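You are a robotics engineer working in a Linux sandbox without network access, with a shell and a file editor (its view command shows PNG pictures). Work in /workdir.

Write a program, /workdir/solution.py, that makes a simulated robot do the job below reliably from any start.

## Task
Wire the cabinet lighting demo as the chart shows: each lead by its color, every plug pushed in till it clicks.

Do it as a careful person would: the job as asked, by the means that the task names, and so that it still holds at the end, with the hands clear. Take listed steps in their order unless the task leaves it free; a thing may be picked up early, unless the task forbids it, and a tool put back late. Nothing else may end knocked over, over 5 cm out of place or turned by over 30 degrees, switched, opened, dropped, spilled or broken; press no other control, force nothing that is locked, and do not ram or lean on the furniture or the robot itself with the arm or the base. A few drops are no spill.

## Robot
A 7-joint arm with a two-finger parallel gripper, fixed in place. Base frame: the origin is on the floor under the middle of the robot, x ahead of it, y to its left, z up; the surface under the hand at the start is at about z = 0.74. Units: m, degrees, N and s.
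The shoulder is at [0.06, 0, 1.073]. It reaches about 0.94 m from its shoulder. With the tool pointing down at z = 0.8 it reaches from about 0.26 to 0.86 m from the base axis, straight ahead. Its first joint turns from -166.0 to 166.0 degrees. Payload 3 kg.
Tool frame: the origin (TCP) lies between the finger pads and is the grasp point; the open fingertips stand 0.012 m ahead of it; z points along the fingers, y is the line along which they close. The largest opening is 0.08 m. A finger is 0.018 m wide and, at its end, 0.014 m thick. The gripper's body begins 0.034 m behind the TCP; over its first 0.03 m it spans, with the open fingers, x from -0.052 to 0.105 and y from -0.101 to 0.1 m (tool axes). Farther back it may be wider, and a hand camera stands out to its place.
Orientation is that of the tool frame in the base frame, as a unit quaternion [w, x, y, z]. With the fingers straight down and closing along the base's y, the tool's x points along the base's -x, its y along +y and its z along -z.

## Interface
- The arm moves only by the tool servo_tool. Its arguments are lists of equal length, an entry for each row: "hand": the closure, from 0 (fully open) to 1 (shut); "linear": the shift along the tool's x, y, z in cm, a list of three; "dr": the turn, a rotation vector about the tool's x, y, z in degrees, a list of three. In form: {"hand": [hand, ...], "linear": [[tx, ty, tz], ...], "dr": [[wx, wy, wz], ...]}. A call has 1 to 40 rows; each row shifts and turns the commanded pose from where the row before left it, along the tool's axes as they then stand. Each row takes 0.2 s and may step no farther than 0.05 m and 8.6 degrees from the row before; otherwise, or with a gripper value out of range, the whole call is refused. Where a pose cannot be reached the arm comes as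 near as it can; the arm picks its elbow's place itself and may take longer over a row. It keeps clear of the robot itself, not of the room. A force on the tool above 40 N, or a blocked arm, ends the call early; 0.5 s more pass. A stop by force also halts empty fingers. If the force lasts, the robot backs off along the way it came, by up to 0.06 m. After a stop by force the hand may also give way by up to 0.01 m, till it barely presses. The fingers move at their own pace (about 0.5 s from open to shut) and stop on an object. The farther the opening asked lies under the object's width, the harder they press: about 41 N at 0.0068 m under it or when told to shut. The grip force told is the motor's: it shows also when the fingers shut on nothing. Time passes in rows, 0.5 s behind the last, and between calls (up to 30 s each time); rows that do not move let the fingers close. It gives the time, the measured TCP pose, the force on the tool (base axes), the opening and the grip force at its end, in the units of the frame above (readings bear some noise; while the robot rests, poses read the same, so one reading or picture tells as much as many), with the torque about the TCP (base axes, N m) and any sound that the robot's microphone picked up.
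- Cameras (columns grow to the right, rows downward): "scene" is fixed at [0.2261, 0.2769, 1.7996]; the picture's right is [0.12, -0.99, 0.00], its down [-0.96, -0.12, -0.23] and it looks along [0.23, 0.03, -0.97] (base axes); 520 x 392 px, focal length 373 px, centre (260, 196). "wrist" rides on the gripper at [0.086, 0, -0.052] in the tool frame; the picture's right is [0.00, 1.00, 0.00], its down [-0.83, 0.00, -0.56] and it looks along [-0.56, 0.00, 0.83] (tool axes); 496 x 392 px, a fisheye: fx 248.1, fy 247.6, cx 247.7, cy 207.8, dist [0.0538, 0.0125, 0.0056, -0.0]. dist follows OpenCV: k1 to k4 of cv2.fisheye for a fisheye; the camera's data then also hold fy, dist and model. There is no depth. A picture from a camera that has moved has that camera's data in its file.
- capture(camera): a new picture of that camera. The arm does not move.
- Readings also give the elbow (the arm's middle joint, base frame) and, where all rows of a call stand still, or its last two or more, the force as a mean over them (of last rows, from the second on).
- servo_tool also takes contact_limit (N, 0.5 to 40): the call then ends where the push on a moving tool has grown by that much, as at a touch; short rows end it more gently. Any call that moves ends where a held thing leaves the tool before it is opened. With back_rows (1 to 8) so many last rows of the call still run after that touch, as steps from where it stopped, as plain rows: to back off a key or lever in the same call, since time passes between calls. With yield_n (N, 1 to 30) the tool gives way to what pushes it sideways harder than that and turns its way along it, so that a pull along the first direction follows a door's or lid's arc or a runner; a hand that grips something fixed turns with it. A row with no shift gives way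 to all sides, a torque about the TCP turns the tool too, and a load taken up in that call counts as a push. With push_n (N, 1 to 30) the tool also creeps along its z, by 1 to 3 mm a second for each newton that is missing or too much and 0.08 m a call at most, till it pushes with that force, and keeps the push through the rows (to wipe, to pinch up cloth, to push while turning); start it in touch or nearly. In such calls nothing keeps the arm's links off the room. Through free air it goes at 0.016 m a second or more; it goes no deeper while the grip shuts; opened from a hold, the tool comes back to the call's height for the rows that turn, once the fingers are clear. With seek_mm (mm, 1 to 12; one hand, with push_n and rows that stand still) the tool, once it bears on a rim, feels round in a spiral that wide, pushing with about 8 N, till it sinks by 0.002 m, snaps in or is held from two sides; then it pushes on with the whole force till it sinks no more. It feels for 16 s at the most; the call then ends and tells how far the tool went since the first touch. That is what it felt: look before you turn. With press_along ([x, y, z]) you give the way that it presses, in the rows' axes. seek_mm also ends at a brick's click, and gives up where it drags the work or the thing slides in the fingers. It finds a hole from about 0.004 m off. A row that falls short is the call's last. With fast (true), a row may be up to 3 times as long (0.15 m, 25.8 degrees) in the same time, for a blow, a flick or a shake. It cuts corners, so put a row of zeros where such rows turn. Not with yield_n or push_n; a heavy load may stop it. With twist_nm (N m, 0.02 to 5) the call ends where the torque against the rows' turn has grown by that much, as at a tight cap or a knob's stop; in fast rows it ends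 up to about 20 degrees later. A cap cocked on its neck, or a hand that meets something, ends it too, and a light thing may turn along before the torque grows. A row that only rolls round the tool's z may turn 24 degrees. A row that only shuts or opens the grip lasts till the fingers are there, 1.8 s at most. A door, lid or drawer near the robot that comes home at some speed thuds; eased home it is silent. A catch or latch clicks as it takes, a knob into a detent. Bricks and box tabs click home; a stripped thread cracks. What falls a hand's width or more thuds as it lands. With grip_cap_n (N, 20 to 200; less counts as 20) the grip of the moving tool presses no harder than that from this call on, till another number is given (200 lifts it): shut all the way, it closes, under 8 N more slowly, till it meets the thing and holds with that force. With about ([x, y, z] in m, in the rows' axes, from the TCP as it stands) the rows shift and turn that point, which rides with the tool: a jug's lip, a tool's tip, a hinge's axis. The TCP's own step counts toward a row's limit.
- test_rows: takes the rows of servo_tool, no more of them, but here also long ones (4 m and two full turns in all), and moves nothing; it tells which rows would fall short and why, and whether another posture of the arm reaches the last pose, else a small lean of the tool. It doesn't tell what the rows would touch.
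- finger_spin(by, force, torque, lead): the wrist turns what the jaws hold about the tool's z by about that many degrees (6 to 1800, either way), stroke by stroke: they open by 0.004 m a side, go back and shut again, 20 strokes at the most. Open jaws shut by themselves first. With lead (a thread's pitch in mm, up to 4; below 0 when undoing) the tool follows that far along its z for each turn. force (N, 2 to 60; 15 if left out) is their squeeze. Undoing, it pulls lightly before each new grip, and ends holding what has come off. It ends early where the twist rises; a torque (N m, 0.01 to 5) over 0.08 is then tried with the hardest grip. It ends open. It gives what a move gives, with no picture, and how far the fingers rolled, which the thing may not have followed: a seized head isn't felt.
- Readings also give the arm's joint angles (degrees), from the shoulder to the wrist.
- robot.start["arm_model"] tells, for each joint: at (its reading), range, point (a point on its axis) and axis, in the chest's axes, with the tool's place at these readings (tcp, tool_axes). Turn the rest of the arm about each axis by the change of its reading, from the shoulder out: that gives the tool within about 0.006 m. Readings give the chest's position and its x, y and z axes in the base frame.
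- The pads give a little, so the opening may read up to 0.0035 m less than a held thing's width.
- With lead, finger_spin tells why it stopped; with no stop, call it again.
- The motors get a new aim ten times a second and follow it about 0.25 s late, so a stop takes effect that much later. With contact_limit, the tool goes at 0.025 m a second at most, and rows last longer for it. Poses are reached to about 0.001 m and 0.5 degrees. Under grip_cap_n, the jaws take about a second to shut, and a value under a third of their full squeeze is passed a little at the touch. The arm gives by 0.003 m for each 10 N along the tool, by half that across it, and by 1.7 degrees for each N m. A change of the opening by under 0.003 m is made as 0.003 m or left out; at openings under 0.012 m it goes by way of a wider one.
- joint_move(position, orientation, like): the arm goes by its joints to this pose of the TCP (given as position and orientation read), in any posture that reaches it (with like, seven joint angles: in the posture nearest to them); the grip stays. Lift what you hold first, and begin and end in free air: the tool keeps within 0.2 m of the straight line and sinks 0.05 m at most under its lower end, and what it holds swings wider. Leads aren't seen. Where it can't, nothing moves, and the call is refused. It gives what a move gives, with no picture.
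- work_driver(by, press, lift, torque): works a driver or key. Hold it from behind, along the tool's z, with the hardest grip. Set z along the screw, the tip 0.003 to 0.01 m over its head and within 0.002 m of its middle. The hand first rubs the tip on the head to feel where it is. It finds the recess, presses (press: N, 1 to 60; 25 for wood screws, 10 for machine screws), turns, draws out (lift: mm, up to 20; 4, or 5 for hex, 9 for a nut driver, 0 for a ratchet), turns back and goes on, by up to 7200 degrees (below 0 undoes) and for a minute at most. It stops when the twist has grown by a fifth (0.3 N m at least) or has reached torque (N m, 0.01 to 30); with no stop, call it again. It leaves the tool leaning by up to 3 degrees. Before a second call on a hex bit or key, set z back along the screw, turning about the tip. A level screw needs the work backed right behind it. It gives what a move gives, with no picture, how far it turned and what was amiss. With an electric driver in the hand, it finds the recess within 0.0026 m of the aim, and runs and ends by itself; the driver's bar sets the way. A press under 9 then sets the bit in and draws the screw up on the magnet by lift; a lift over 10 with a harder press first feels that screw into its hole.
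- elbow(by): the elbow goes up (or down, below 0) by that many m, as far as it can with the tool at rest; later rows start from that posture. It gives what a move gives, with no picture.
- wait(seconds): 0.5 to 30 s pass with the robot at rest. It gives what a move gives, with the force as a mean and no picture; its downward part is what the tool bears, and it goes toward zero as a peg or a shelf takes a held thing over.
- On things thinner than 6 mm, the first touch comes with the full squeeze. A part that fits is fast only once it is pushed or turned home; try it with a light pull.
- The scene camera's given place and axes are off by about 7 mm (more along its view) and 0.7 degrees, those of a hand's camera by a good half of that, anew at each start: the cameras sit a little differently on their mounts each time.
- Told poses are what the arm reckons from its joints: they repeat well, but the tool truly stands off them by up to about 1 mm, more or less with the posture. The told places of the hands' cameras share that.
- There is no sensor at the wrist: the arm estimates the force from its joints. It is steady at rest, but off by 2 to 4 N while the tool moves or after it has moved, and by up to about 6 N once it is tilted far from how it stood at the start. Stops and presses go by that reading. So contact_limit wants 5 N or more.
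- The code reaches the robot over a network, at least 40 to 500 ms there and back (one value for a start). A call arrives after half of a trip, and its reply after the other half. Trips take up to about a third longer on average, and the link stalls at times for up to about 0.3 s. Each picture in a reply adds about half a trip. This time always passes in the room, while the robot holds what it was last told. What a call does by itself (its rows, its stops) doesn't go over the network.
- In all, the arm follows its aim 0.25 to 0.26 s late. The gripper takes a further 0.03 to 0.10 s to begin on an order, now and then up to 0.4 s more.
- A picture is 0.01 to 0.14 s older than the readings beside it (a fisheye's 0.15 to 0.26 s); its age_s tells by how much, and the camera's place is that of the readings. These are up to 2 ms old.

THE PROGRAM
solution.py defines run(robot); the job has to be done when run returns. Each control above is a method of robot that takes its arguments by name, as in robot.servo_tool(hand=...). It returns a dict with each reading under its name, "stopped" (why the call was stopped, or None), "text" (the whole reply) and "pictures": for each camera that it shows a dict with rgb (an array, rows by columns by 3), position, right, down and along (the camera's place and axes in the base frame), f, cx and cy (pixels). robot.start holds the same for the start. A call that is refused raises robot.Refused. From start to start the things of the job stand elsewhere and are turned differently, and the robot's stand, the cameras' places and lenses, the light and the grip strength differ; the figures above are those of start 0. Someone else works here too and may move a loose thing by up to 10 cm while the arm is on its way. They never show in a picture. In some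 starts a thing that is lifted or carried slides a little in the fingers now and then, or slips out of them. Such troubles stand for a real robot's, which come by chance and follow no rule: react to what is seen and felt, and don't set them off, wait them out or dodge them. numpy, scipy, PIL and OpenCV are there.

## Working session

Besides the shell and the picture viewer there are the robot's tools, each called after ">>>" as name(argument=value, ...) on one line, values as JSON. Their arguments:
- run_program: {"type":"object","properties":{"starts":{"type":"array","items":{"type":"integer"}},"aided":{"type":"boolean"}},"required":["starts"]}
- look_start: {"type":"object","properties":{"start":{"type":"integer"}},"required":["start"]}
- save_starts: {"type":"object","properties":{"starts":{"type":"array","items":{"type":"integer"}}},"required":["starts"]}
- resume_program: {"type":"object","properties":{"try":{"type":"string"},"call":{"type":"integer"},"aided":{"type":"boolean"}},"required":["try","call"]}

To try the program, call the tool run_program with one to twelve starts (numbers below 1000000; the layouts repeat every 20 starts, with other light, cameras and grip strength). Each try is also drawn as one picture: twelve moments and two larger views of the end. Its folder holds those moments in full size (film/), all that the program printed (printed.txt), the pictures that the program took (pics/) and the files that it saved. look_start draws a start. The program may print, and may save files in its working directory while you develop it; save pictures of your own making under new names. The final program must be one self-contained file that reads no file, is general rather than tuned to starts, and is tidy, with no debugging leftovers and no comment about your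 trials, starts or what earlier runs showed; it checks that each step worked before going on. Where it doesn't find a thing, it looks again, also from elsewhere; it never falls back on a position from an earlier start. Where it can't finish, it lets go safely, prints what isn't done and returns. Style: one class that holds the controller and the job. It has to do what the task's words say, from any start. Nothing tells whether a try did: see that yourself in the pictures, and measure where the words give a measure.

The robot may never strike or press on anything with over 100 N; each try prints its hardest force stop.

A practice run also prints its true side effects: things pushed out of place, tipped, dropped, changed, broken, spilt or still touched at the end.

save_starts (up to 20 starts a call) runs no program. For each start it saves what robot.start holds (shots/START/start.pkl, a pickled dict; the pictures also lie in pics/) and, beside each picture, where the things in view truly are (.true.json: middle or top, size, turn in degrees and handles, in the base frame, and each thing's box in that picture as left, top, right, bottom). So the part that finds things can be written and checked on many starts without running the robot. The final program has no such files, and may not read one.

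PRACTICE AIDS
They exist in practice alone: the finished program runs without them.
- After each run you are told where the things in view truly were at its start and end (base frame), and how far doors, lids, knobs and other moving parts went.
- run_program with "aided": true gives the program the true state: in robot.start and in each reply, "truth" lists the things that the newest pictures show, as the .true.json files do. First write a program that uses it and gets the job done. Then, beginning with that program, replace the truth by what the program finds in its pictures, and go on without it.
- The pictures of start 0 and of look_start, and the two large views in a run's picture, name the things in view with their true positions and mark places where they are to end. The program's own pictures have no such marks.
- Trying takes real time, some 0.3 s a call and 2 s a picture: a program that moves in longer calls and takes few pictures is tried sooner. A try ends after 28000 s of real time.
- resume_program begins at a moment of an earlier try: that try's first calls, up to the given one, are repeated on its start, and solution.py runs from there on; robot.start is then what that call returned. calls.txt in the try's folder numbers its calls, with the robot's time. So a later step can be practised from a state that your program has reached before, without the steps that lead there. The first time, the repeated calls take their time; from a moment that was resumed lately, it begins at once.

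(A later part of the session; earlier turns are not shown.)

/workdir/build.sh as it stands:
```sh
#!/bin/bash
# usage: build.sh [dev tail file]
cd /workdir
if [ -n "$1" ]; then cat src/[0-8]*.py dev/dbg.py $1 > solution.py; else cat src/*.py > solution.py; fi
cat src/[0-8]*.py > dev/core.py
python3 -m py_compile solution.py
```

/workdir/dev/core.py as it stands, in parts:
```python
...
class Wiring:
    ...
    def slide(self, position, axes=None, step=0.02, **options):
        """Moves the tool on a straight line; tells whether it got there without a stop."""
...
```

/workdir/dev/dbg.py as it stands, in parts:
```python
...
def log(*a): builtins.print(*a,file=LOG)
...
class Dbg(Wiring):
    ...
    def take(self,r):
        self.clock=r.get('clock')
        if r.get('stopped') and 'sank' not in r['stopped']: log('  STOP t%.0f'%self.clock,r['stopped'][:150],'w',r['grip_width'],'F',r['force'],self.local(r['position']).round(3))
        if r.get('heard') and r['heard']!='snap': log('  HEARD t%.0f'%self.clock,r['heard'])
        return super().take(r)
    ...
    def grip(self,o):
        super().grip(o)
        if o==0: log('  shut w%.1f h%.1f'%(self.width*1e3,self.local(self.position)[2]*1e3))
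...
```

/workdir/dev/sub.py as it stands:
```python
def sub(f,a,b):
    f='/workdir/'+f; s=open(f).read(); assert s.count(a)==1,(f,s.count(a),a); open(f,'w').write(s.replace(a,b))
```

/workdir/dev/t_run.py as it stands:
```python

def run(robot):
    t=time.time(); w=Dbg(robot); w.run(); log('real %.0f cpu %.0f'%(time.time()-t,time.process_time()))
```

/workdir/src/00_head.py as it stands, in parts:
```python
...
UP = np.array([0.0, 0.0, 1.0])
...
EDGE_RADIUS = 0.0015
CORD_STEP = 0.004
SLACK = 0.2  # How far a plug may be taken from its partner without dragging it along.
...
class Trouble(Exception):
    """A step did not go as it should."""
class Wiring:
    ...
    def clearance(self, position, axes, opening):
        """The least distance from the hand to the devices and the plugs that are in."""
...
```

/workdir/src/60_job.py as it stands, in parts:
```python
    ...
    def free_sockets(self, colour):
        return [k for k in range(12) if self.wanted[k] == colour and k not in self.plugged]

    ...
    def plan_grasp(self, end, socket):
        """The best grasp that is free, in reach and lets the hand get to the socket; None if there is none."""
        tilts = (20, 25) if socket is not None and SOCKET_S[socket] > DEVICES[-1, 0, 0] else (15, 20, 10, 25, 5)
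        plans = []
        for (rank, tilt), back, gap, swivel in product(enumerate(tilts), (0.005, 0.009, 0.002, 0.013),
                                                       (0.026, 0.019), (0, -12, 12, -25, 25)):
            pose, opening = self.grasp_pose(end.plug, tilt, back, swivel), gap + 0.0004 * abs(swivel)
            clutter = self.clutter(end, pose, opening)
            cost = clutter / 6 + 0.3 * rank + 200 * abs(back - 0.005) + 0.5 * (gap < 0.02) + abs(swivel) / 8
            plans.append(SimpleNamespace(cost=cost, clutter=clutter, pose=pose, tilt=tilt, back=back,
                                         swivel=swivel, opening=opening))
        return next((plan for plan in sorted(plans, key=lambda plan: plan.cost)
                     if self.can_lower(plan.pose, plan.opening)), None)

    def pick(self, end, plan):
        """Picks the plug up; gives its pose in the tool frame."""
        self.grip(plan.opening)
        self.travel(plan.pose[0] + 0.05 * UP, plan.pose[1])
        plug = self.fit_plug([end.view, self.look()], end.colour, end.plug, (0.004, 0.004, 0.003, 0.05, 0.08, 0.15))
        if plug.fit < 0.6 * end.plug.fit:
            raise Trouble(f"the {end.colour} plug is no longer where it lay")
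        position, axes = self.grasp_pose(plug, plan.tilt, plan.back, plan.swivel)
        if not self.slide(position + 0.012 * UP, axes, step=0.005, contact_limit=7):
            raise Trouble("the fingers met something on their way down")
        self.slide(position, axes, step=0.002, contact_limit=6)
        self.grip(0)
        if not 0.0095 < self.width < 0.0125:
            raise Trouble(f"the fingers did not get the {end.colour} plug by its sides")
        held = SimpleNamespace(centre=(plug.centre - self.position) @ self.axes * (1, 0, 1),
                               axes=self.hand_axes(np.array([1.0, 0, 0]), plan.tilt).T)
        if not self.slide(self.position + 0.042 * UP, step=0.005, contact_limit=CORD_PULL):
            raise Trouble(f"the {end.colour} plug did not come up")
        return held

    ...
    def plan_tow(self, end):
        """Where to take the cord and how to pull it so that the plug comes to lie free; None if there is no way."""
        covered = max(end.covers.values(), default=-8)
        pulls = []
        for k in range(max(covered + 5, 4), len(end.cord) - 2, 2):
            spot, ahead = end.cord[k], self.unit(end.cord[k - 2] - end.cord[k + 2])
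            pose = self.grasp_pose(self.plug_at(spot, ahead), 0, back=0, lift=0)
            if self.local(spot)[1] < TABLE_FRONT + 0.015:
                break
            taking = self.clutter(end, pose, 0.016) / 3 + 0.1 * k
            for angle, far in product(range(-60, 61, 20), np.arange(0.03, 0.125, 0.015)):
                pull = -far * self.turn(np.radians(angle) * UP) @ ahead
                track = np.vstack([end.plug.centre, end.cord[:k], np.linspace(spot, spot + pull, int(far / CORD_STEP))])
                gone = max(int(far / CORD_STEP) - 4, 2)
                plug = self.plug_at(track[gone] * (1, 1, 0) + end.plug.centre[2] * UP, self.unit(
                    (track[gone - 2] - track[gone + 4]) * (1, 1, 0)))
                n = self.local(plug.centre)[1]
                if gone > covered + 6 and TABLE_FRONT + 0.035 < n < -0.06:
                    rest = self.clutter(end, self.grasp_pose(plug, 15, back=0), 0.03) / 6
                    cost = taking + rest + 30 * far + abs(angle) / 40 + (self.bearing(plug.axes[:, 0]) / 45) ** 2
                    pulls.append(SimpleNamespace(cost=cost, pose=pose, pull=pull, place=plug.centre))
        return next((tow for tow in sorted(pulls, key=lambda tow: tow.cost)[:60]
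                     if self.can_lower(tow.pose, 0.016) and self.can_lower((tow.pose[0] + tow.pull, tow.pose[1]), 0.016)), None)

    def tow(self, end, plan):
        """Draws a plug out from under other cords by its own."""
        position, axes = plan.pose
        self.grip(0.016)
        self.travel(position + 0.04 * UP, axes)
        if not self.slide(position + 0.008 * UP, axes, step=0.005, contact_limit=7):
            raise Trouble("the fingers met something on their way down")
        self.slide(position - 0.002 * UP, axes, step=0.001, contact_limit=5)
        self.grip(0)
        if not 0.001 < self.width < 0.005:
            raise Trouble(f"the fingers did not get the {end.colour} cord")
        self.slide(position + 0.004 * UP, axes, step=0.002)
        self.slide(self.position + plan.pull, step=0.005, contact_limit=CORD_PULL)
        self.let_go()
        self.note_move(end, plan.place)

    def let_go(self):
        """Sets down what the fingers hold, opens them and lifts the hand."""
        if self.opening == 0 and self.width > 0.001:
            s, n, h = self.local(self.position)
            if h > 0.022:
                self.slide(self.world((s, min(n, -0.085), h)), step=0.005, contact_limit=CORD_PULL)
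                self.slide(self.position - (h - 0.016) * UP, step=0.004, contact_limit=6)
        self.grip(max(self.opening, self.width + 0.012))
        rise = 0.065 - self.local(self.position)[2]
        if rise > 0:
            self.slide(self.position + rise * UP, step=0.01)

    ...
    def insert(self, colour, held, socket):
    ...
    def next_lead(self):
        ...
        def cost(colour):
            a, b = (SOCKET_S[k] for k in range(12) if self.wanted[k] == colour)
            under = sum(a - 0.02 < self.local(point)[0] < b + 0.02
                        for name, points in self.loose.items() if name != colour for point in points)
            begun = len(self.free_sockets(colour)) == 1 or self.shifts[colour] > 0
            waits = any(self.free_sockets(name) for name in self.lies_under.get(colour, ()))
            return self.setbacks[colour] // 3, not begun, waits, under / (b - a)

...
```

View /workdir/dev/g.png

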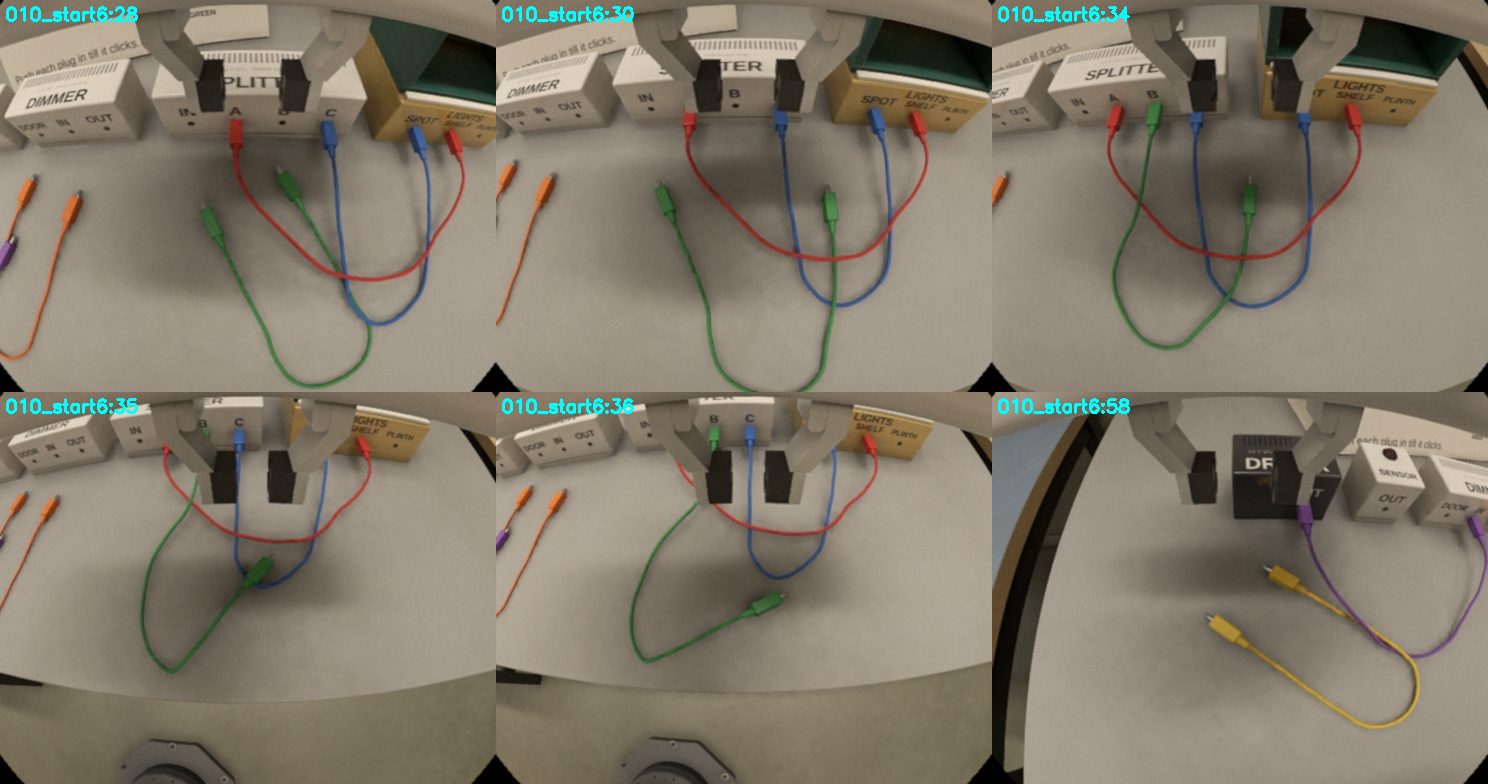

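```bash
cd /workdir && python3 - <<'E'
import sys; sys.path.insert(0,'dev')
from sub import sub
sub('src/00_head.py','CORD_STEP = 0.004','CORD_LENGTH = 0.33\nCORD_STEP = 0.004')
sub('src/60_job.py','0.5 * (gap < 0.02)','1.5 * (gap < 0.02)')
sub('src/60_job.py','if plug.fit < 0.6 * end.plug.fit:','if plug.fit < 0.3:')
sub('src/60_job.py','''        if not self.slide(position + 0.012 * UP, axes, step=0.005, contact_limit=7):
            raise Trouble("the fingers met something on their way down")
        self.slide(position, axes, step=0.002, contact_limit=6)
        self.grip(0)
        if not 0.0095''','''        self.shut_at(position, axes, 0.004)
        if not 0.0095''')
sub('src/60_job.py','''    def pick(self, end, plan):''','''    def shut_at(self, position, axes, short):
        """Lowers the fingers to a pose, or to within short of it, and shuts them; if they catch, they open wider."""
        for wider in (0.008, None):
            if self.slide(position + 0.014 * UP, axes, step=0.005, contact_limit=7):
                self.slide(position, axes, step=0.0015, contact_limit=5)
            if self.position[2] < position[2] + short:
                return self.grip(0)
            self.slide(position + 0.025 * UP, axes, step=0.005)
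            if wider and self.clearance(position, axes, self.opening + wider) > 0.003:
                self.grip(self.opening + wider)
        raise Trouble("the fingers met something on their way down")

    def pick(self, end, plan):''')
sub('src/60_job.py','''        if not self.slide(position + 0.008 * UP, axes, step=0.005, contact_limit=7):
            raise Trouble("the fingers met something on their way down")
        self.slide(position - 0.002 * UP, axes, step=0.001, contact_limit=5)
        self.grip(0)
        if not 0.001 < self.width < 0.005:''','''        self.shut_at(position - 0.001 * UP, axes, 0.003)
        if not 0.0004 < self.width < 0.005:''')
sub('src/60_job.py','self.opening == 0 and self.width > 0.001','self.opening == 0 and self.width > 0.0004')
sub('src/60_job.py','''        pulls = []
''','''        fixed = [self.sockets[k] - 0.035 * self.row[:, 1] for k in self.plugged if self.wanted[k] == end.colour]
        pulls = []
''')
sub('src/60_job.py','''                track = np.vstack''','''                if any(np.linalg.norm(spot + pull - point) > CORD_LENGTH - k * CORD_STEP - 0.05 for point in fixed):
                    continue
                track = np.vstack''')
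sub('src/60_job.py','''waits = any(self.free_sockets(name) for''','''waits = sum(bool(self.free_sockets(name)) for''')
sub('dev/dbg.py',"r['stopped'][:150]","r['stopped'][11:70]")
E
./build.sh dev/t_run.py
cat > dev/sum.sh <<'E'
#!/bin/bash
for d in /workdir/runs/$1_start*; do echo "== $(basename $d) $(tail -n1 $d/log.txt) tows $(grep -c " tow (" $d/log.txt) asides $(grep -c " aside" $d/log.txt)"
awk '/STOP/{s=$0; getline; if ($0 !~ /shut w[0-4]\./) print s} /HEARD|\*\*\*|NO SNAP|None$/{if ($0 !~ /All twelve|tow None/) print} /hold/{if (match($0,/fit 0\.[0-3]/)) print} /seat/{if (match($0,/fit 0\.[0-4]/)) print}' $d/log.txt | cut -c1-150; done
E
chmod +x dev/sum.sh
```

```text
(no output)
```

>>> run_program(starts=[1,3,5,7,11,12,13,14,15,16,17,18])

```text
start 1: the program ran to its end; ended at 756 s after 491 calls; force stops 1, the hardest at 40 N; side effects: none; picture: runs/011_start1/film.png
truly, at the start (base frame, m): purple lead middle [0.226, 0.387, 0.743]; purple plug middle [0.266, 0.497, 0.746], turned -40.0 degrees; purple plug middle [0.327, 0.446, 0.746], turned -40.0 degrees; yellow lead middle [0.144, 0.545, 0.743]; yellow plug middle [0.206, 0.644, 0.746], turned -52.0 degrees; yellow plug middle [0.255, 0.581, 0.746], turned -52.0 degrees; orange lead middle [0.376, 0.298, 0.743]; orange plug middle [0.428, 0.403, 0.746], turned -46.0 degrees; orange plug middle [0.483, 0.345, 0.746], turned -46.0 degrees; red lead middle [0.655, 0.051, 0.743]; red plug middle [0.725, 0.144, 0.746], turned -57.0 degrees; red plug middle [0.768, 0.077, 0.746], turned -57.0 degrees; green lead middle [0.464, 0.224, 0.743]; green plug middle [0.51, 0.331, 0.746], turned -43.0 degrees; green plug middle [0.568, 0.276, 0.746], turned -43.0 degrees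; blue lead middle [0.431, 0.099, 0.742]
truly, at the end (base frame, m): purple lead middle [0.304, 0.479, 0.752]; purple plug middle [0.287, 0.626, 0.77], turned -45.0 degrees; purple plug middle [0.453, 0.46, 0.769], turned -45.0 degrees; yellow lead middle [0.309, 0.452, 0.756]; yellow plug middle [0.354, 0.559, 0.77], turned -45.0 degrees; yellow plug middle [0.42, 0.493, 0.77], turned -45.0 degrees; orange lead middle [0.441, 0.32, 0.756]; orange plug middle [0.486, 0.427, 0.77], turned -45.0 degrees; orange plug middle [0.551, 0.362, 0.77], turned -45.0 degrees; red lead middle [0.606, 0.179, 0.758]; red plug middle [0.583, 0.331, 0.77], turned -44.0 degrees; red plug middle [0.757, 0.156, 0.77], turned -45.0 degrees; green lead middle [0.642, 0.146, 0.759]; green plug middle [0.613, 0.299, 0.77], turned -45.0 degrees; green plug middle [0.796, 0.117, 0.77], turned -45.0 degrees; blue lead middle [0.607, 0.155, 0.753]
Trying again: the fingers met something on their way down.
Trying again: the fingers met something on their way down.
Trying again: the fingers met something on their way down.
All twelve plugs clicked in as the chart shows.

start 3: the program ran to its end; ended at 892 s after 556 calls; force stops 0; side effects: none; picture: runs/011_start3/film.png
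truly, at the start (base frame, m): purple lead middle [0.343, 0.452, 0.743]; purple plug middle [0.386, 0.561, 0.746], turned -41.0 degrees; purple plug middle [0.446, 0.508, 0.746], turned -41.0 degrees; yellow lead middle [0.271, 0.538, 0.743]; yellow plug middle [0.281, 0.655, 0.746], turned -25.0 degrees; yellow plug middle [0.354, 0.621, 0.746], turned -25.0 degrees; orange lead middle [0.422, 0.39, 0.743]; orange plug middle [0.503, 0.473, 0.746], turned -64.0 degrees; orange plug middle [0.538, 0.401, 0.746], turned -64.0 degrees; red lead middle [0.695, 0.034, 0.743]; red plug middle [0.753, 0.135, 0.746], turned -50.0 degrees; red plug middle [0.804, 0.074, 0.746], turned -50.0 degrees; green lead middle [0.539, 0.276, 0.743]; green plug middle [0.584, 0.383, 0.746], turned -43.0 degrees; green plug middle [0.643, 0.329, 0.746], turned -43.0 degrees; blue lead middle [0.523, 0.123, 0.74]
truly, at the end (base frame, m): purple lead middle [0.407, 0.512, 0.756]; purple plug middle [0.393, 0.661, 0.77], turned -44.0 degrees; purple plug middle [0.555, 0.492, 0.772], turned -47.0 degrees; yellow lead middle [0.416, 0.487, 0.756]; yellow plug middle [0.46, 0.594, 0.77], turned -45.0 degrees; yellow plug middle [0.526, 0.529, 0.771], turned -45.0 degrees; orange lead middle [0.55, 0.352, 0.756]; orange plug middle [0.592, 0.462, 0.77], turned -45.0 degrees; orange plug middle [0.657, 0.397, 0.77], turned -45.0 degrees; red lead middle [0.713, 0.215, 0.756]; red plug middle [0.688, 0.366, 0.769], turned -45.0 degrees; red plug middle [0.863, 0.191, 0.77], turned -45.0 degrees; green lead middle [0.748, 0.182, 0.758]; green plug middle [0.72, 0.335, 0.77], turned -45.0 degrees; green plug middle [0.902, 0.152, 0.769], turned -45.0 degrees; blue lead middle [0.714,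 0.189, 0.753]
Trying again: the purple plug did not click in dimmer IN.
Trying again: the fingers met something on their way down.
Trying again: the fingers met something on their way down.
Trying again: the purple plug can't be taken where it lies.
Trying again: the purple plug can't be taken where it lies.
Trying again: the purple plug can't be taken where it lies.
Trying again: the purple plug can't be taken where it lies.
Trying again: the purple plug can't be taken where it lies.
Trying again: the purple plug can't be taken where it lies.
Trying again: the purple plug can't be taken where it lies.
Trying again: the purple plug can't be taken where it lies.
Trying again: the purple plug can't be taken where it lies.
Trying again: the purple plug can't be taken where it lies.
Trying again: the purple plug can't be taken where it lies.
Trying again: the purple plug can't be taken where it lies.
Trying again: the purple plug can't be taken where it lies.
Trying again: the purple plug can't be taken where it lies.
Trying again: the purple plug can't be taken where it lies.
Trying again: the purple plug can't be taken where it lies.
Trying again: the purple plug can't be taken where it lies.
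Trying again: the purple plug can't be taken where it lies.
Trying again: the purple plug can't be taken where it lies.
Trying again: the purple plug can't be taken where it lies.
Trying again: the purple plug can't be taken where it lies.
Trying again: the purple plug can't be taken where it lies.
Trying again: the purple plug can't be taken where it lies.
Trying again: the purple plug can't be taken where it lies.
Trying again: the purple plug can't be taken where it lies.
Trying again: the purple plug can't be taken where it lies.
Trying again: the purple plug can't be taken where it lies.
Not wired: dimmer IN.

start 5: the program ran to its end; ended at 806 s after 461 calls; force stops 0; side effects: none; picture: runs/011_start5/film.png
truly, at the start (base frame, m): purple lead middle [0.361, 0.356, 0.743]; purple plug middle [0.368, 0.472, 0.746], turned -23.0 degrees; purple plug middle [0.441, 0.44, 0.746], turned -23.0 degrees; yellow lead middle [0.256, 0.508, 0.743]; yellow plug middle [0.308, 0.613, 0.746], turned -46.0 degrees; yellow plug middle [0.363, 0.555, 0.746], turned -46.0 degrees; orange lead middle [0.472, 0.259, 0.743]; orange plug middle [0.523, 0.358, 0.746], turned -42.0 degrees; orange plug middle [0.583, 0.305, 0.746], turned -42.0 degrees; red lead middle [0.644, 0.027, 0.743]; red plug middle [0.708, 0.123, 0.746], turned -57.0 degrees; red plug middle [0.757, 0.058, 0.746], turned -54.0 degrees; green lead middle [0.482, 0.147, 0.742]; green plug middle [0.534, 0.25, 0.746], turned -45.0 degrees; green plug middle [0.59, 0.193, 0.746], turned -47.0 degrees; blue lead middle [0.556, 0.072, 0.743]
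truly, at the end (base frame, m): purple lead middle [0.41, 0.443, 0.756]; purple plug middle [0.393, 0.591, 0.77], turned -45.0 degrees; purple plug middle [0.558, 0.425, 0.771], turned -47.0 degrees; yellow lead middle [0.415, 0.417, 0.756]; yellow plug middle [0.46, 0.524, 0.77], turned -45.0 degrees; yellow plug middle [0.526, 0.458, 0.77], turned -45.0 degrees; orange lead middle [0.539, 0.294, 0.756]; orange plug middle [0.592, 0.392, 0.771], turned -46.0 degrees; orange plug middle [0.657, 0.327, 0.771], turned -47.0 degrees; red lead middle [0.712, 0.144, 0.757]; red plug middle [0.689, 0.295, 0.77], turned -45.0 degrees; red plug middle [0.863, 0.121, 0.77], turned -45.0 degrees; green lead middle [0.748, 0.112, 0.758]; green plug middle [0.719, 0.264, 0.77], turned -46.0 degrees; green plug middle [0.902, 0.082, 0.77], turned -45.0 degrees; blue lead middle [0.713, 0.12, 0.753]
Trying again: the green plug did not click in lights PLINTH.
All twelve plugs clicked in as the chart shows.

start 7: the program ran to its end; ended at 675 s after 383 calls; force stops 0; side effects: none; picture: runs/011_start7/film.png
truly, at the start (base frame, m): purple lead middle [0.313, 0.391, 0.743]; purple plug middle [0.359, 0.51, 0.746], turned -31.0 degrees; purple plug middle [0.413, 0.434, 0.746], turned -42.0 degrees; yellow lead middle [0.234, 0.597, 0.743]; yellow plug middle [0.322, 0.674, 0.746], turned -69.0 degrees; yellow plug middle [0.351, 0.599, 0.746], turned -69.0 degrees; orange lead middle [0.398, 0.339, 0.743]; orange plug middle [0.463, 0.431, 0.746], turned -52.0 degrees; orange plug middle [0.512, 0.372, 0.746], turned -57.0 degrees; red lead middle [0.787, 0.026, 0.743]; red plug middle [0.774, 0.142, 0.746], turned -14.0 degrees; red plug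 middle [0.852, 0.122, 0.746], turned -14.0 degrees; green lead middle [0.514, 0.32, 0.743]; green plug middle [0.593, 0.411, 0.746], turned -65.0 degrees; green plug middle [0.626, 0.338, 0.746], turned -65.0 degrees; blue lead middle [0.607, 0.068, 0.742]
truly, at the end (base frame, m): purple lead middle [0.411, 0.513, 0.755]; purple plug middle [0.559, 0.495, 0.77], turned -45.0 degrees; yellow lead middle [0.415, 0.487, 0.755]; yellow plug middle [0.46, 0.594, 0.77], turned -45.0 degrees; yellow plug middle [0.526, 0.529, 0.77], turned -45.0 degrees; orange lead middle [0.55, 0.352, 0.756]; orange plug middle [0.592, 0.462, 0.77], turned -45.0 degrees; orange plug middle [0.657, 0.397, 0.77], turned -45.0 degrees; red lead middle [0.711, 0.215, 0.758]; red plug middle [0.689, 0.366, 0.77], turned -45.0 degrees; red plug middle [0.863, 0.191, 0.77], turned -45.0 degrees; green lead middle [0.75, 0.18, 0.758]; green plug middle [0.72, 0.335, 0.77], turned -45.0 degrees; green plug middle [0.902, 0.152, 0.77], turned -45.0 degrees; blue lead middle [0.719, 0.186, 0.753]; blue plug middle [0.751, 0.304, 0.77], turned -45.0 degrees
All twelve plugs clicked in as the chart shows.

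start 11: the program ran to its end; ended at 607 s after 351 calls; force stops 0; side effects: none; picture: runs/011_start11/film.png
truly, at the start (base frame, m): purple lead middle [0.282, 0.438, 0.743]; purple plug middle [0.348, 0.534, 0.746], turned -55.0 degrees; purple plug middle [0.394, 0.469, 0.746], turned -55.0 degrees; yellow lead middle [0.118, 0.509, 0.743]; yellow plug middle [0.217, 0.57, 0.746], turned -79.0 degrees; yellow plug middle [0.233, 0.492, 0.746], turned -79.0 degrees; orange lead middle [0.382, 0.329, 0.743]; orange plug middle [0.427, 0.437, 0.746], turned -43.0 degrees; orange plug middle [0.486, 0.383, 0.746], turned -43.0 degrees; red lead middle [0.646, 0.045, 0.743]; red plug middle [0.701, 0.147, 0.746], turned -48.0 degrees; red plug middle [0.754, 0.087, 0.746], turned -48.0 degrees; green lead middle [0.45, 0.257, 0.743]; green plug middle [0.514, 0.354, 0.746], turned -53.0 degrees; green plug middle [0.562, 0.29, 0.746], turned -53.0 degrees; blue lead middle [0.545, 0.153, 0.743]
truly, at the end (base frame, m): purple lead middle [0.34, 0.513, 0.755]; purple plug middle [0.322, 0.662, 0.77], turned -45.0 degrees; purple plug middle [0.488, 0.495, 0.77], turned -45.0 degrees; yellow lead middle [0.344, 0.487, 0.755]; yellow plug middle [0.389, 0.594, 0.77], turned -45.0 degrees; yellow plug middle [0.455, 0.529, 0.77], turned -45.0 degrees; orange lead middle [0.476, 0.355, 0.756]; orange plug middle [0.522, 0.462, 0.77], turned -45.0 degrees; orange plug middle [0.587, 0.397, 0.77], turned -45.0 degrees; red lead middle [0.641, 0.215, 0.757]; red plug middle [0.618, 0.366, 0.77], turned -44.0 degrees; red plug middle [0.792, 0.191, 0.77], turned -45.0 degrees; green lead middle [0.678, 0.182, 0.758]; green plug middle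 [0.649, 0.335, 0.77], turned -45.0 degrees; green plug middle [0.831, 0.152, 0.77], turned -45.0 degrees; blue lead middle [0.643, 0.19, 0.752]
All twelve plugs clicked in as the chart shows.

start 12: the program ran to its end; ended at 761 s after 431 calls; force stops 2, the hardest at 40 N; side effects: none; picture: runs/011_start12/film.png
truly, at the start (base frame, m): purple lead middle [0.308, 0.342, 0.743]; purple plug middle [0.389, 0.425, 0.746], turned -64.0 degrees; purple plug middle [0.425, 0.353, 0.746], turned -64.0 degrees; yellow lead middle [0.252, 0.475, 0.743]; yellow plug middle [0.325, 0.565, 0.746], turned -59.0 degrees; yellow plug middle [0.366, 0.497, 0.746], turned -59.0 degrees; orange lead middle [0.407, 0.364, 0.743]; orange plug middle [0.452, 0.472, 0.746], turned -43.0 degrees; orange plug middle [0.51, 0.418, 0.746], turned -43.0 degrees; red lead middle [0.777, -0.1, 0.743]; red plug middle [0.776, 0.017, 0.746], turned -20.0 degrees; red plug middle [0.852, -0.01, 0.746], turned -20.0 degrees; green lead middle [0.494, 0.132, 0.742]; green plug middle [0.539, 0.24, 0.746], turned -43.0 degrees; green plug middle [0.598, 0.185, 0.746], turned -43.0 degrees; blue lead middle [0.704, 0.081, 0.743]
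truly, at the end (base frame, m): purple lead middle [0.41, 0.443, 0.755]; purple plug middle [0.393, 0.591, 0.77], turned -45.0 degrees; purple plug middle [0.559, 0.425, 0.77], turned -45.0 degrees; yellow lead middle [0.415, 0.416, 0.756]; yellow plug middle [0.46, 0.524, 0.771], turned -45.0 degrees; yellow plug middle [0.526, 0.458, 0.771], turned -45.0 degrees; orange lead middle [0.545, 0.286, 0.755]; orange plug middle [0.592, 0.392, 0.77], turned -45.0 degrees; orange plug middle [0.657, 0.327, 0.77], turned -46.0 degrees; red lead middle [0.712, 0.144, 0.759]; red plug middle [0.688, 0.295, 0.771], turned -46.0 degrees; red plug middle [0.863, 0.121, 0.77], turned -45.0 degrees; green lead middle [0.748, 0.111, 0.758]; green plug middle [0.719, 0.264, 0.77], turned -45.0 degrees; green plug middle [0.902, 0.082, 0.77], turned -45.0 degrees; blue lead middle [0.714, 0.119, 0.753]
All twelve plugs clicked in as the chart shows.

start 13: the program ran to its end; ended at 786 s after 402 calls; force stops 1, the hardest at 40 N; side effects: none; picture: runs/011_start13/film.png
truly, at the start (base frame, m): purple lead middle [0.353, 0.331, 0.743]; purple plug middle [0.434, 0.415, 0.746], turned -64.0 degrees; purple plug middle [0.469, 0.343, 0.746], turned -64.0 degrees; yellow lead middle [0.193, 0.35, 0.742]; yellow plug middle [0.258, 0.447, 0.746], turned -54.0 degrees; yellow plug middle [0.305, 0.383, 0.746], turned -54.0 degrees; orange lead middle [0.502, 0.211, 0.743]; orange plug middle [0.532, 0.324, 0.746], turned -35.0 degrees; orange plug middle [0.597, 0.278, 0.746], turned -35.0 degrees; red lead middle [0.666, -0.126, 0.742]; red plug middle [0.745, -0.04, 0.746], turned -63.0 degrees; red plug middle [0.781, -0.111, 0.746], turned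 -63.0 degrees; green lead middle [0.57, 0.102, 0.743]; green plug middle [0.632, 0.197, 0.746], turned -48.0 degrees; green plug middle [0.685, 0.137, 0.746], turned -48.0 degrees; blue lead middle [0.54, -0.012, 0.741]
truly, at the end (base frame, m): purple lead middle [0.411, 0.372, 0.755]; purple plug middle [0.393, 0.52, 0.77], turned -45.0 degrees; purple plug middle [0.559, 0.354, 0.77], turned -45.0 degrees; yellow lead middle [0.415, 0.346, 0.756]; yellow plug middle [0.46, 0.453, 0.77], turned -45.0 degrees; yellow plug middle [0.526, 0.387, 0.77], turned -45.0 degrees; orange lead middle [0.55, 0.211, 0.752]; orange plug middle [0.592, 0.321, 0.77], turned -45.0 degrees; orange plug middle [0.657, 0.256, 0.769], turned -45.0 degrees; red lead middle [0.712, 0.073, 0.759]; red plug middle [0.688, 0.225, 0.77], turned -45.0 degrees; red plug middle [0.863, 0.05, 0.77], turned -45.0 degrees; green lead middle [0.747, 0.042, 0.759]; green plug middle [0.72, 0.193, 0.771], turned -45.0 degrees; green plug middle [0.902, 0.011, 0.77], turned -45.0 degrees; blue lead middle [0.714, 0.048, 0.753]
Trying again: the arm was stopped on its way.
All twelve plugs clicked in as the chart shows.

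start 14: the program ran to its end; ended at 700 s after 389 calls; force stops 0; side effects: none; picture: runs/011_start14/film.png
truly, at the start (base frame, m): purple lead middle [0.27, 0.396, 0.743]; purple plug middle [0.335, 0.503, 0.746], turned -69.0 degrees; purple plug middle [0.364, 0.428, 0.746], turned -69.0 degrees; yellow lead middle [0.179, 0.384, 0.743]; yellow plug middle [0.177, 0.501, 0.746], turned -19.0 degrees; yellow plug middle [0.252, 0.475, 0.746], turned -19.0 degrees; orange lead middle [0.416, 0.246, 0.743]; orange plug middle [0.422, 0.363, 0.746], turned -23.0 degrees; orange plug middle [0.496, 0.331, 0.746], turned -23.0 degrees; red lead middle [0.729, -0.045, 0.743]; red plug middle [0.78, 0.06, 0.746], turned -46.0 degrees; red plug middle [0.836, 0.002, 0.746], turned -46.0 degrees; green lead middle [0.521, 0.179, 0.743]; green plug middle [0.57, 0.285, 0.746], turned -45.0 degrees; green plug middle [0.627, 0.229, 0.746], turned -45.0 degrees; blue lead middle [0.616, 0.071, 0.743]
truly, at the end (base frame, m): purple lead middle [0.349, 0.437, 0.755]; purple plug middle [0.322, 0.591, 0.77], turned -45.0 degrees; purple plug middle [0.488, 0.425, 0.77], turned -45.0 degrees; yellow lead middle [0.345, 0.416, 0.756]; yellow plug middle [0.389, 0.524, 0.77], turned -45.0 degrees; yellow plug middle [0.455, 0.458, 0.77], turned -45.0 degrees; orange lead middle [0.476, 0.285, 0.756]; orange plug middle [0.521, 0.391, 0.771], turned -46.0 degrees; orange plug middle [0.587, 0.326, 0.77], turned -45.0 degrees; red lead middle [0.641, 0.144, 0.759]; red plug middle [0.618, 0.295, 0.77], turned -45.0 degrees; red plug middle [0.792, 0.121, 0.77], turned -45.0 degrees; green lead middle [0.678, 0.11, 0.758]; green plug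 middle [0.649, 0.264, 0.77], turned -44.0 degrees; green plug middle [0.831, 0.082, 0.77], turned -45.0 degrees; blue lead middle [0.645, 0.118, 0.753]
All twelve plugs clicked in as the chart shows.

start 15: the program ran to its end; ended at 756 s after 426 calls; force stops 0; side effects: none; picture: runs/011_start15/film.png
truly, at the start (base frame, m): purple lead middle [0.364, 0.384, 0.743]; purple plug middle [0.363, 0.501, 0.746], turned -20.0 degrees; purple plug middle [0.439, 0.474, 0.746], turned -20.0 degrees; yellow lead middle [0.238, 0.478, 0.743]; yellow plug middle [0.282, 0.586, 0.746], turned -42.0 degrees; yellow plug middle [0.341, 0.532, 0.746], turned -42.0 degrees; orange lead middle [0.485, 0.334, 0.743]; orange plug middle [0.53, 0.441, 0.746], turned -43.0 degrees; orange plug middle [0.589, 0.387, 0.746], turned -43.0 degrees; red lead middle [0.731, 0.036, 0.743]; red plug middle [0.821, 0.109, 0.746], turned -71.0 degrees; red plug middle [0.847, 0.033, 0.746], turned -71.0 degrees; green lead middle [0.467, 0.228, 0.743]; green plug middle [0.474, 0.344, 0.746], turned -23.0 degrees; green plug middle [0.548, 0.313, 0.746], turned -24.0 degrees; blue lead middle [0.555, 0.14, 0.742]
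truly, at the end (base frame, m): purple lead middle [0.411, 0.513, 0.755]; purple plug middle [0.393, 0.662, 0.77], turned -45.0 degrees; purple plug middle [0.559, 0.495, 0.77], turned -45.0 degrees; yellow lead middle [0.415, 0.487, 0.756]; yellow plug middle [0.46, 0.594, 0.771], turned -45.0 degrees; yellow plug middle [0.526, 0.529, 0.771], turned -45.0 degrees; orange lead middle [0.547, 0.355, 0.756]; orange plug middle [0.592, 0.462, 0.77], turned -45.0 degrees; orange plug middle [0.657, 0.397, 0.771], turned -45.0 degrees; red lead middle [0.712, 0.215, 0.758]; red plug middle [0.688, 0.366, 0.771], turned -46.0 degrees; red plug middle [0.863, 0.191, 0.77], turned -45.0 degrees; green lead middle [0.748, 0.182, 0.759]; green plug middle [0.72, 0.335, 0.77], turned -45.0 degrees; green plug middle [0.901, 0.152, 0.771], turned -45.0 degrees; blue lead middle [0.715, 0.189, 0.753]
All twelve plugs clicked in as the chart shows.

start 16: the program ran to its end; ended at 635 s after 404 calls; force stops 0; side effects: none; picture: runs/011_start16/film.png
truly, at the start (base frame, m): purple lead middle [0.365, 0.255, 0.743]; purple plug middle [0.419, 0.357, 0.746], turned -52.0 degrees; purple plug middle [0.474, 0.3, 0.746], turned -50.0 degrees; yellow lead middle [0.273, 0.485, 0.743]; yellow plug middle [0.288, 0.601, 0.746], turned -27.0 degrees; yellow plug middle [0.359, 0.564, 0.746], turned -27.0 degrees; orange lead middle [0.416, 0.283, 0.743]; orange plug middle [0.499, 0.365, 0.746], turned -66.0 degrees; orange plug middle [0.531, 0.29, 0.746], turned -62.0 degrees; red lead middle [0.808, -0.045, 0.743]; red plug middle [0.799, 0.071, 0.746], turned -16.0 degrees; red plug middle [0.876, 0.05, 0.746], turned -16.0 degrees; green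 lead middle [0.555, 0.231, 0.743]; green plug middle [0.622, 0.326, 0.746], turned -56.0 degrees; green plug middle [0.668, 0.26, 0.746], turned -56.0 degrees; blue lead middle [0.618, 0.066, 0.743]
truly, at the end (base frame, m): purple lead middle [0.41, 0.443, 0.755]; purple plug middle [0.393, 0.591, 0.771], turned -44.0 degrees; purple plug middle [0.559, 0.425, 0.77], turned -45.0 degrees; yellow lead middle [0.415, 0.416, 0.756]; yellow plug middle [0.46, 0.524, 0.77], turned -45.0 degrees; yellow plug middle [0.526, 0.458, 0.77], turned -45.0 degrees; orange lead middle [0.547, 0.284, 0.756]; orange plug middle [0.592, 0.391, 0.77], turned -45.0 degrees; orange plug middle [0.657, 0.326, 0.77], turned -45.0 degrees; red lead middle [0.712, 0.144, 0.758]; red plug middle [0.689, 0.295, 0.77], turned -45.0 degrees; red plug middle [0.863, 0.121, 0.77], turned -45.0 degrees; green lead middle [0.749, 0.111, 0.76]; green plug middle [0.72, 0.264, 0.771], turned -45.0 degrees; green plug middle [0.902, 0.082, 0.771], turned -45.0 degrees; blue lead middle [0.712, 0.12, 0.753]
All twelve plugs clicked in as the chart shows.

start 17: the program ran to its end; ended at 859 s after 488 calls; force stops 1, the hardest at 40 N; side effects: none; picture: runs/011_start17/film.png
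truly, at the start (base frame, m): purple lead middle [0.274, 0.485, 0.744]; purple plug middle [0.357, 0.568, 0.746], turned -68.0 degrees; purple plug middle [0.387, 0.494, 0.746], turned -68.0 degrees; yellow lead middle [0.185, 0.422, 0.742]; yellow plug middle [0.231, 0.529, 0.746], turned -43.0 degrees; yellow plug middle [0.289, 0.474, 0.746], turned -43.0 degrees; orange lead middle [0.376, 0.305, 0.744]; orange plug middle [0.424, 0.412, 0.746], turned -48.0 degrees; orange plug middle [0.481, 0.354, 0.746], turned -46.0 degrees; red lead middle [0.585, 0.082, 0.744]; red plug middle [0.69, 0.134, 0.746], turned -84.0 degrees; red plug middle [0.699, 0.054, 0.746], turned -83.0 degrees; green lead middle [0.412, 0.326, 0.743]; green plug middle [0.486, 0.419, 0.746], turned -59.0 degrees; green plug middle [0.522, 0.348, 0.746], turned -54.0 degrees; blue lead middle [0.546, 0.082, 0.742]
truly, at the end (base frame, m): purple lead middle [0.352, 0.507, 0.755]; purple plug middle [0.322, 0.661, 0.77], turned -44.0 degrees; purple plug middle [0.488, 0.495, 0.77], turned -45.0 degrees; yellow lead middle [0.345, 0.487, 0.755]; yellow plug middle [0.389, 0.594, 0.77], turned -45.0 degrees; yellow plug middle [0.455, 0.529, 0.77], turned -45.0 degrees; orange lead middle [0.477, 0.354, 0.756]; orange plug middle [0.521, 0.462, 0.771], turned -45.0 degrees; orange plug middle [0.587, 0.397, 0.77], turned -45.0 degrees; red lead middle [0.642, 0.214, 0.761]; red plug middle [0.618, 0.366, 0.77], turned -45.0 degrees; red plug middle [0.792, 0.191, 0.77], turned -45.0 degrees; green lead middle [0.702, 0.199, 0.765]; green plug middle [0.649, 0.335, 0.771], turned -45.0 degrees; green plug middle [0.831, 0.153, 0.77], turned -45.0 degrees; blue lead middle [0.641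, 0.19, 0.754]
All twelve plugs clicked in as the chart shows.

start 18: the program ran to its end; ended at 793 s after 472 calls; force stops 1, the hardest at 40 N; side effects: none; picture: runs/011_start18/film.png
truly, at the start (base frame, m): purple lead middle [0.365, 0.363, 0.743]; purple plug middle [0.387, 0.478, 0.746], turned -31.0 degrees; purple plug middle [0.456, 0.437, 0.746], turned -31.0 degrees; yellow lead middle [0.189, 0.481, 0.743]; yellow plug middle [0.282, 0.552, 0.746], turned -73.0 degrees; yellow plug middle [0.305, 0.475, 0.746], turned -73.0 degrees; orange lead middle [0.443, 0.287, 0.743]; orange plug middle [0.511, 0.383, 0.746], turned -55.0 degrees; orange plug middle [0.555, 0.315, 0.746], turned -52.0 degrees; red lead middle [0.702, -0.095, 0.742]; red plug middle [0.757, 0.008, 0.746], turned -48.0 degrees; red plug middle [0.811, -0.052, 0.746], turned -48.0 degrees; green lead middle [0.431, 0.184, 0.742]; green plug middle [0.487, 0.287, 0.746], turned -52.0 degrees; green plug middle [0.541, 0.224, 0.746], turned -48.0 degrees; blue lead middle [0.658, 0.052, 0.743]
truly, at the end (base frame, m): purple lead middle [0.41, 0.443, 0.755]; purple plug middle [0.393, 0.591, 0.77], turned -45.0 degrees; purple plug middle [0.559, 0.425, 0.77], turned -45.0 degrees; yellow lead middle [0.415, 0.416, 0.756]; yellow plug middle [0.46, 0.524, 0.77], turned -45.0 degrees; yellow plug middle [0.526, 0.458, 0.77], turned -45.0 degrees; orange lead middle [0.549, 0.282, 0.755]; orange plug middle [0.593, 0.391, 0.77], turned -43.0 degrees; orange plug middle [0.657, 0.326, 0.77], turned -45.0 degrees; red lead middle [0.712, 0.144, 0.758]; red plug middle [0.689, 0.295, 0.77], turned -45.0 degrees; red plug middle [0.863,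 0.121, 0.77], turned -45.0 degrees; green lead middle [0.748, 0.111, 0.759]; green plug middle [0.72, 0.264, 0.77], turned -45.0 degrees; green plug middle [0.902, 0.082, 0.771], turned -45.0 degrees; blue lead middle [0.713, 0.12, 0.753]
Trying again: the fingers met something on their way down.
Trying again: the fingers met something on their way down.
Trying again: the fingers met something on their way down.
Stopped: the arm was stopped on its way.
All twelve plugs clicked in as the chart shows.
```

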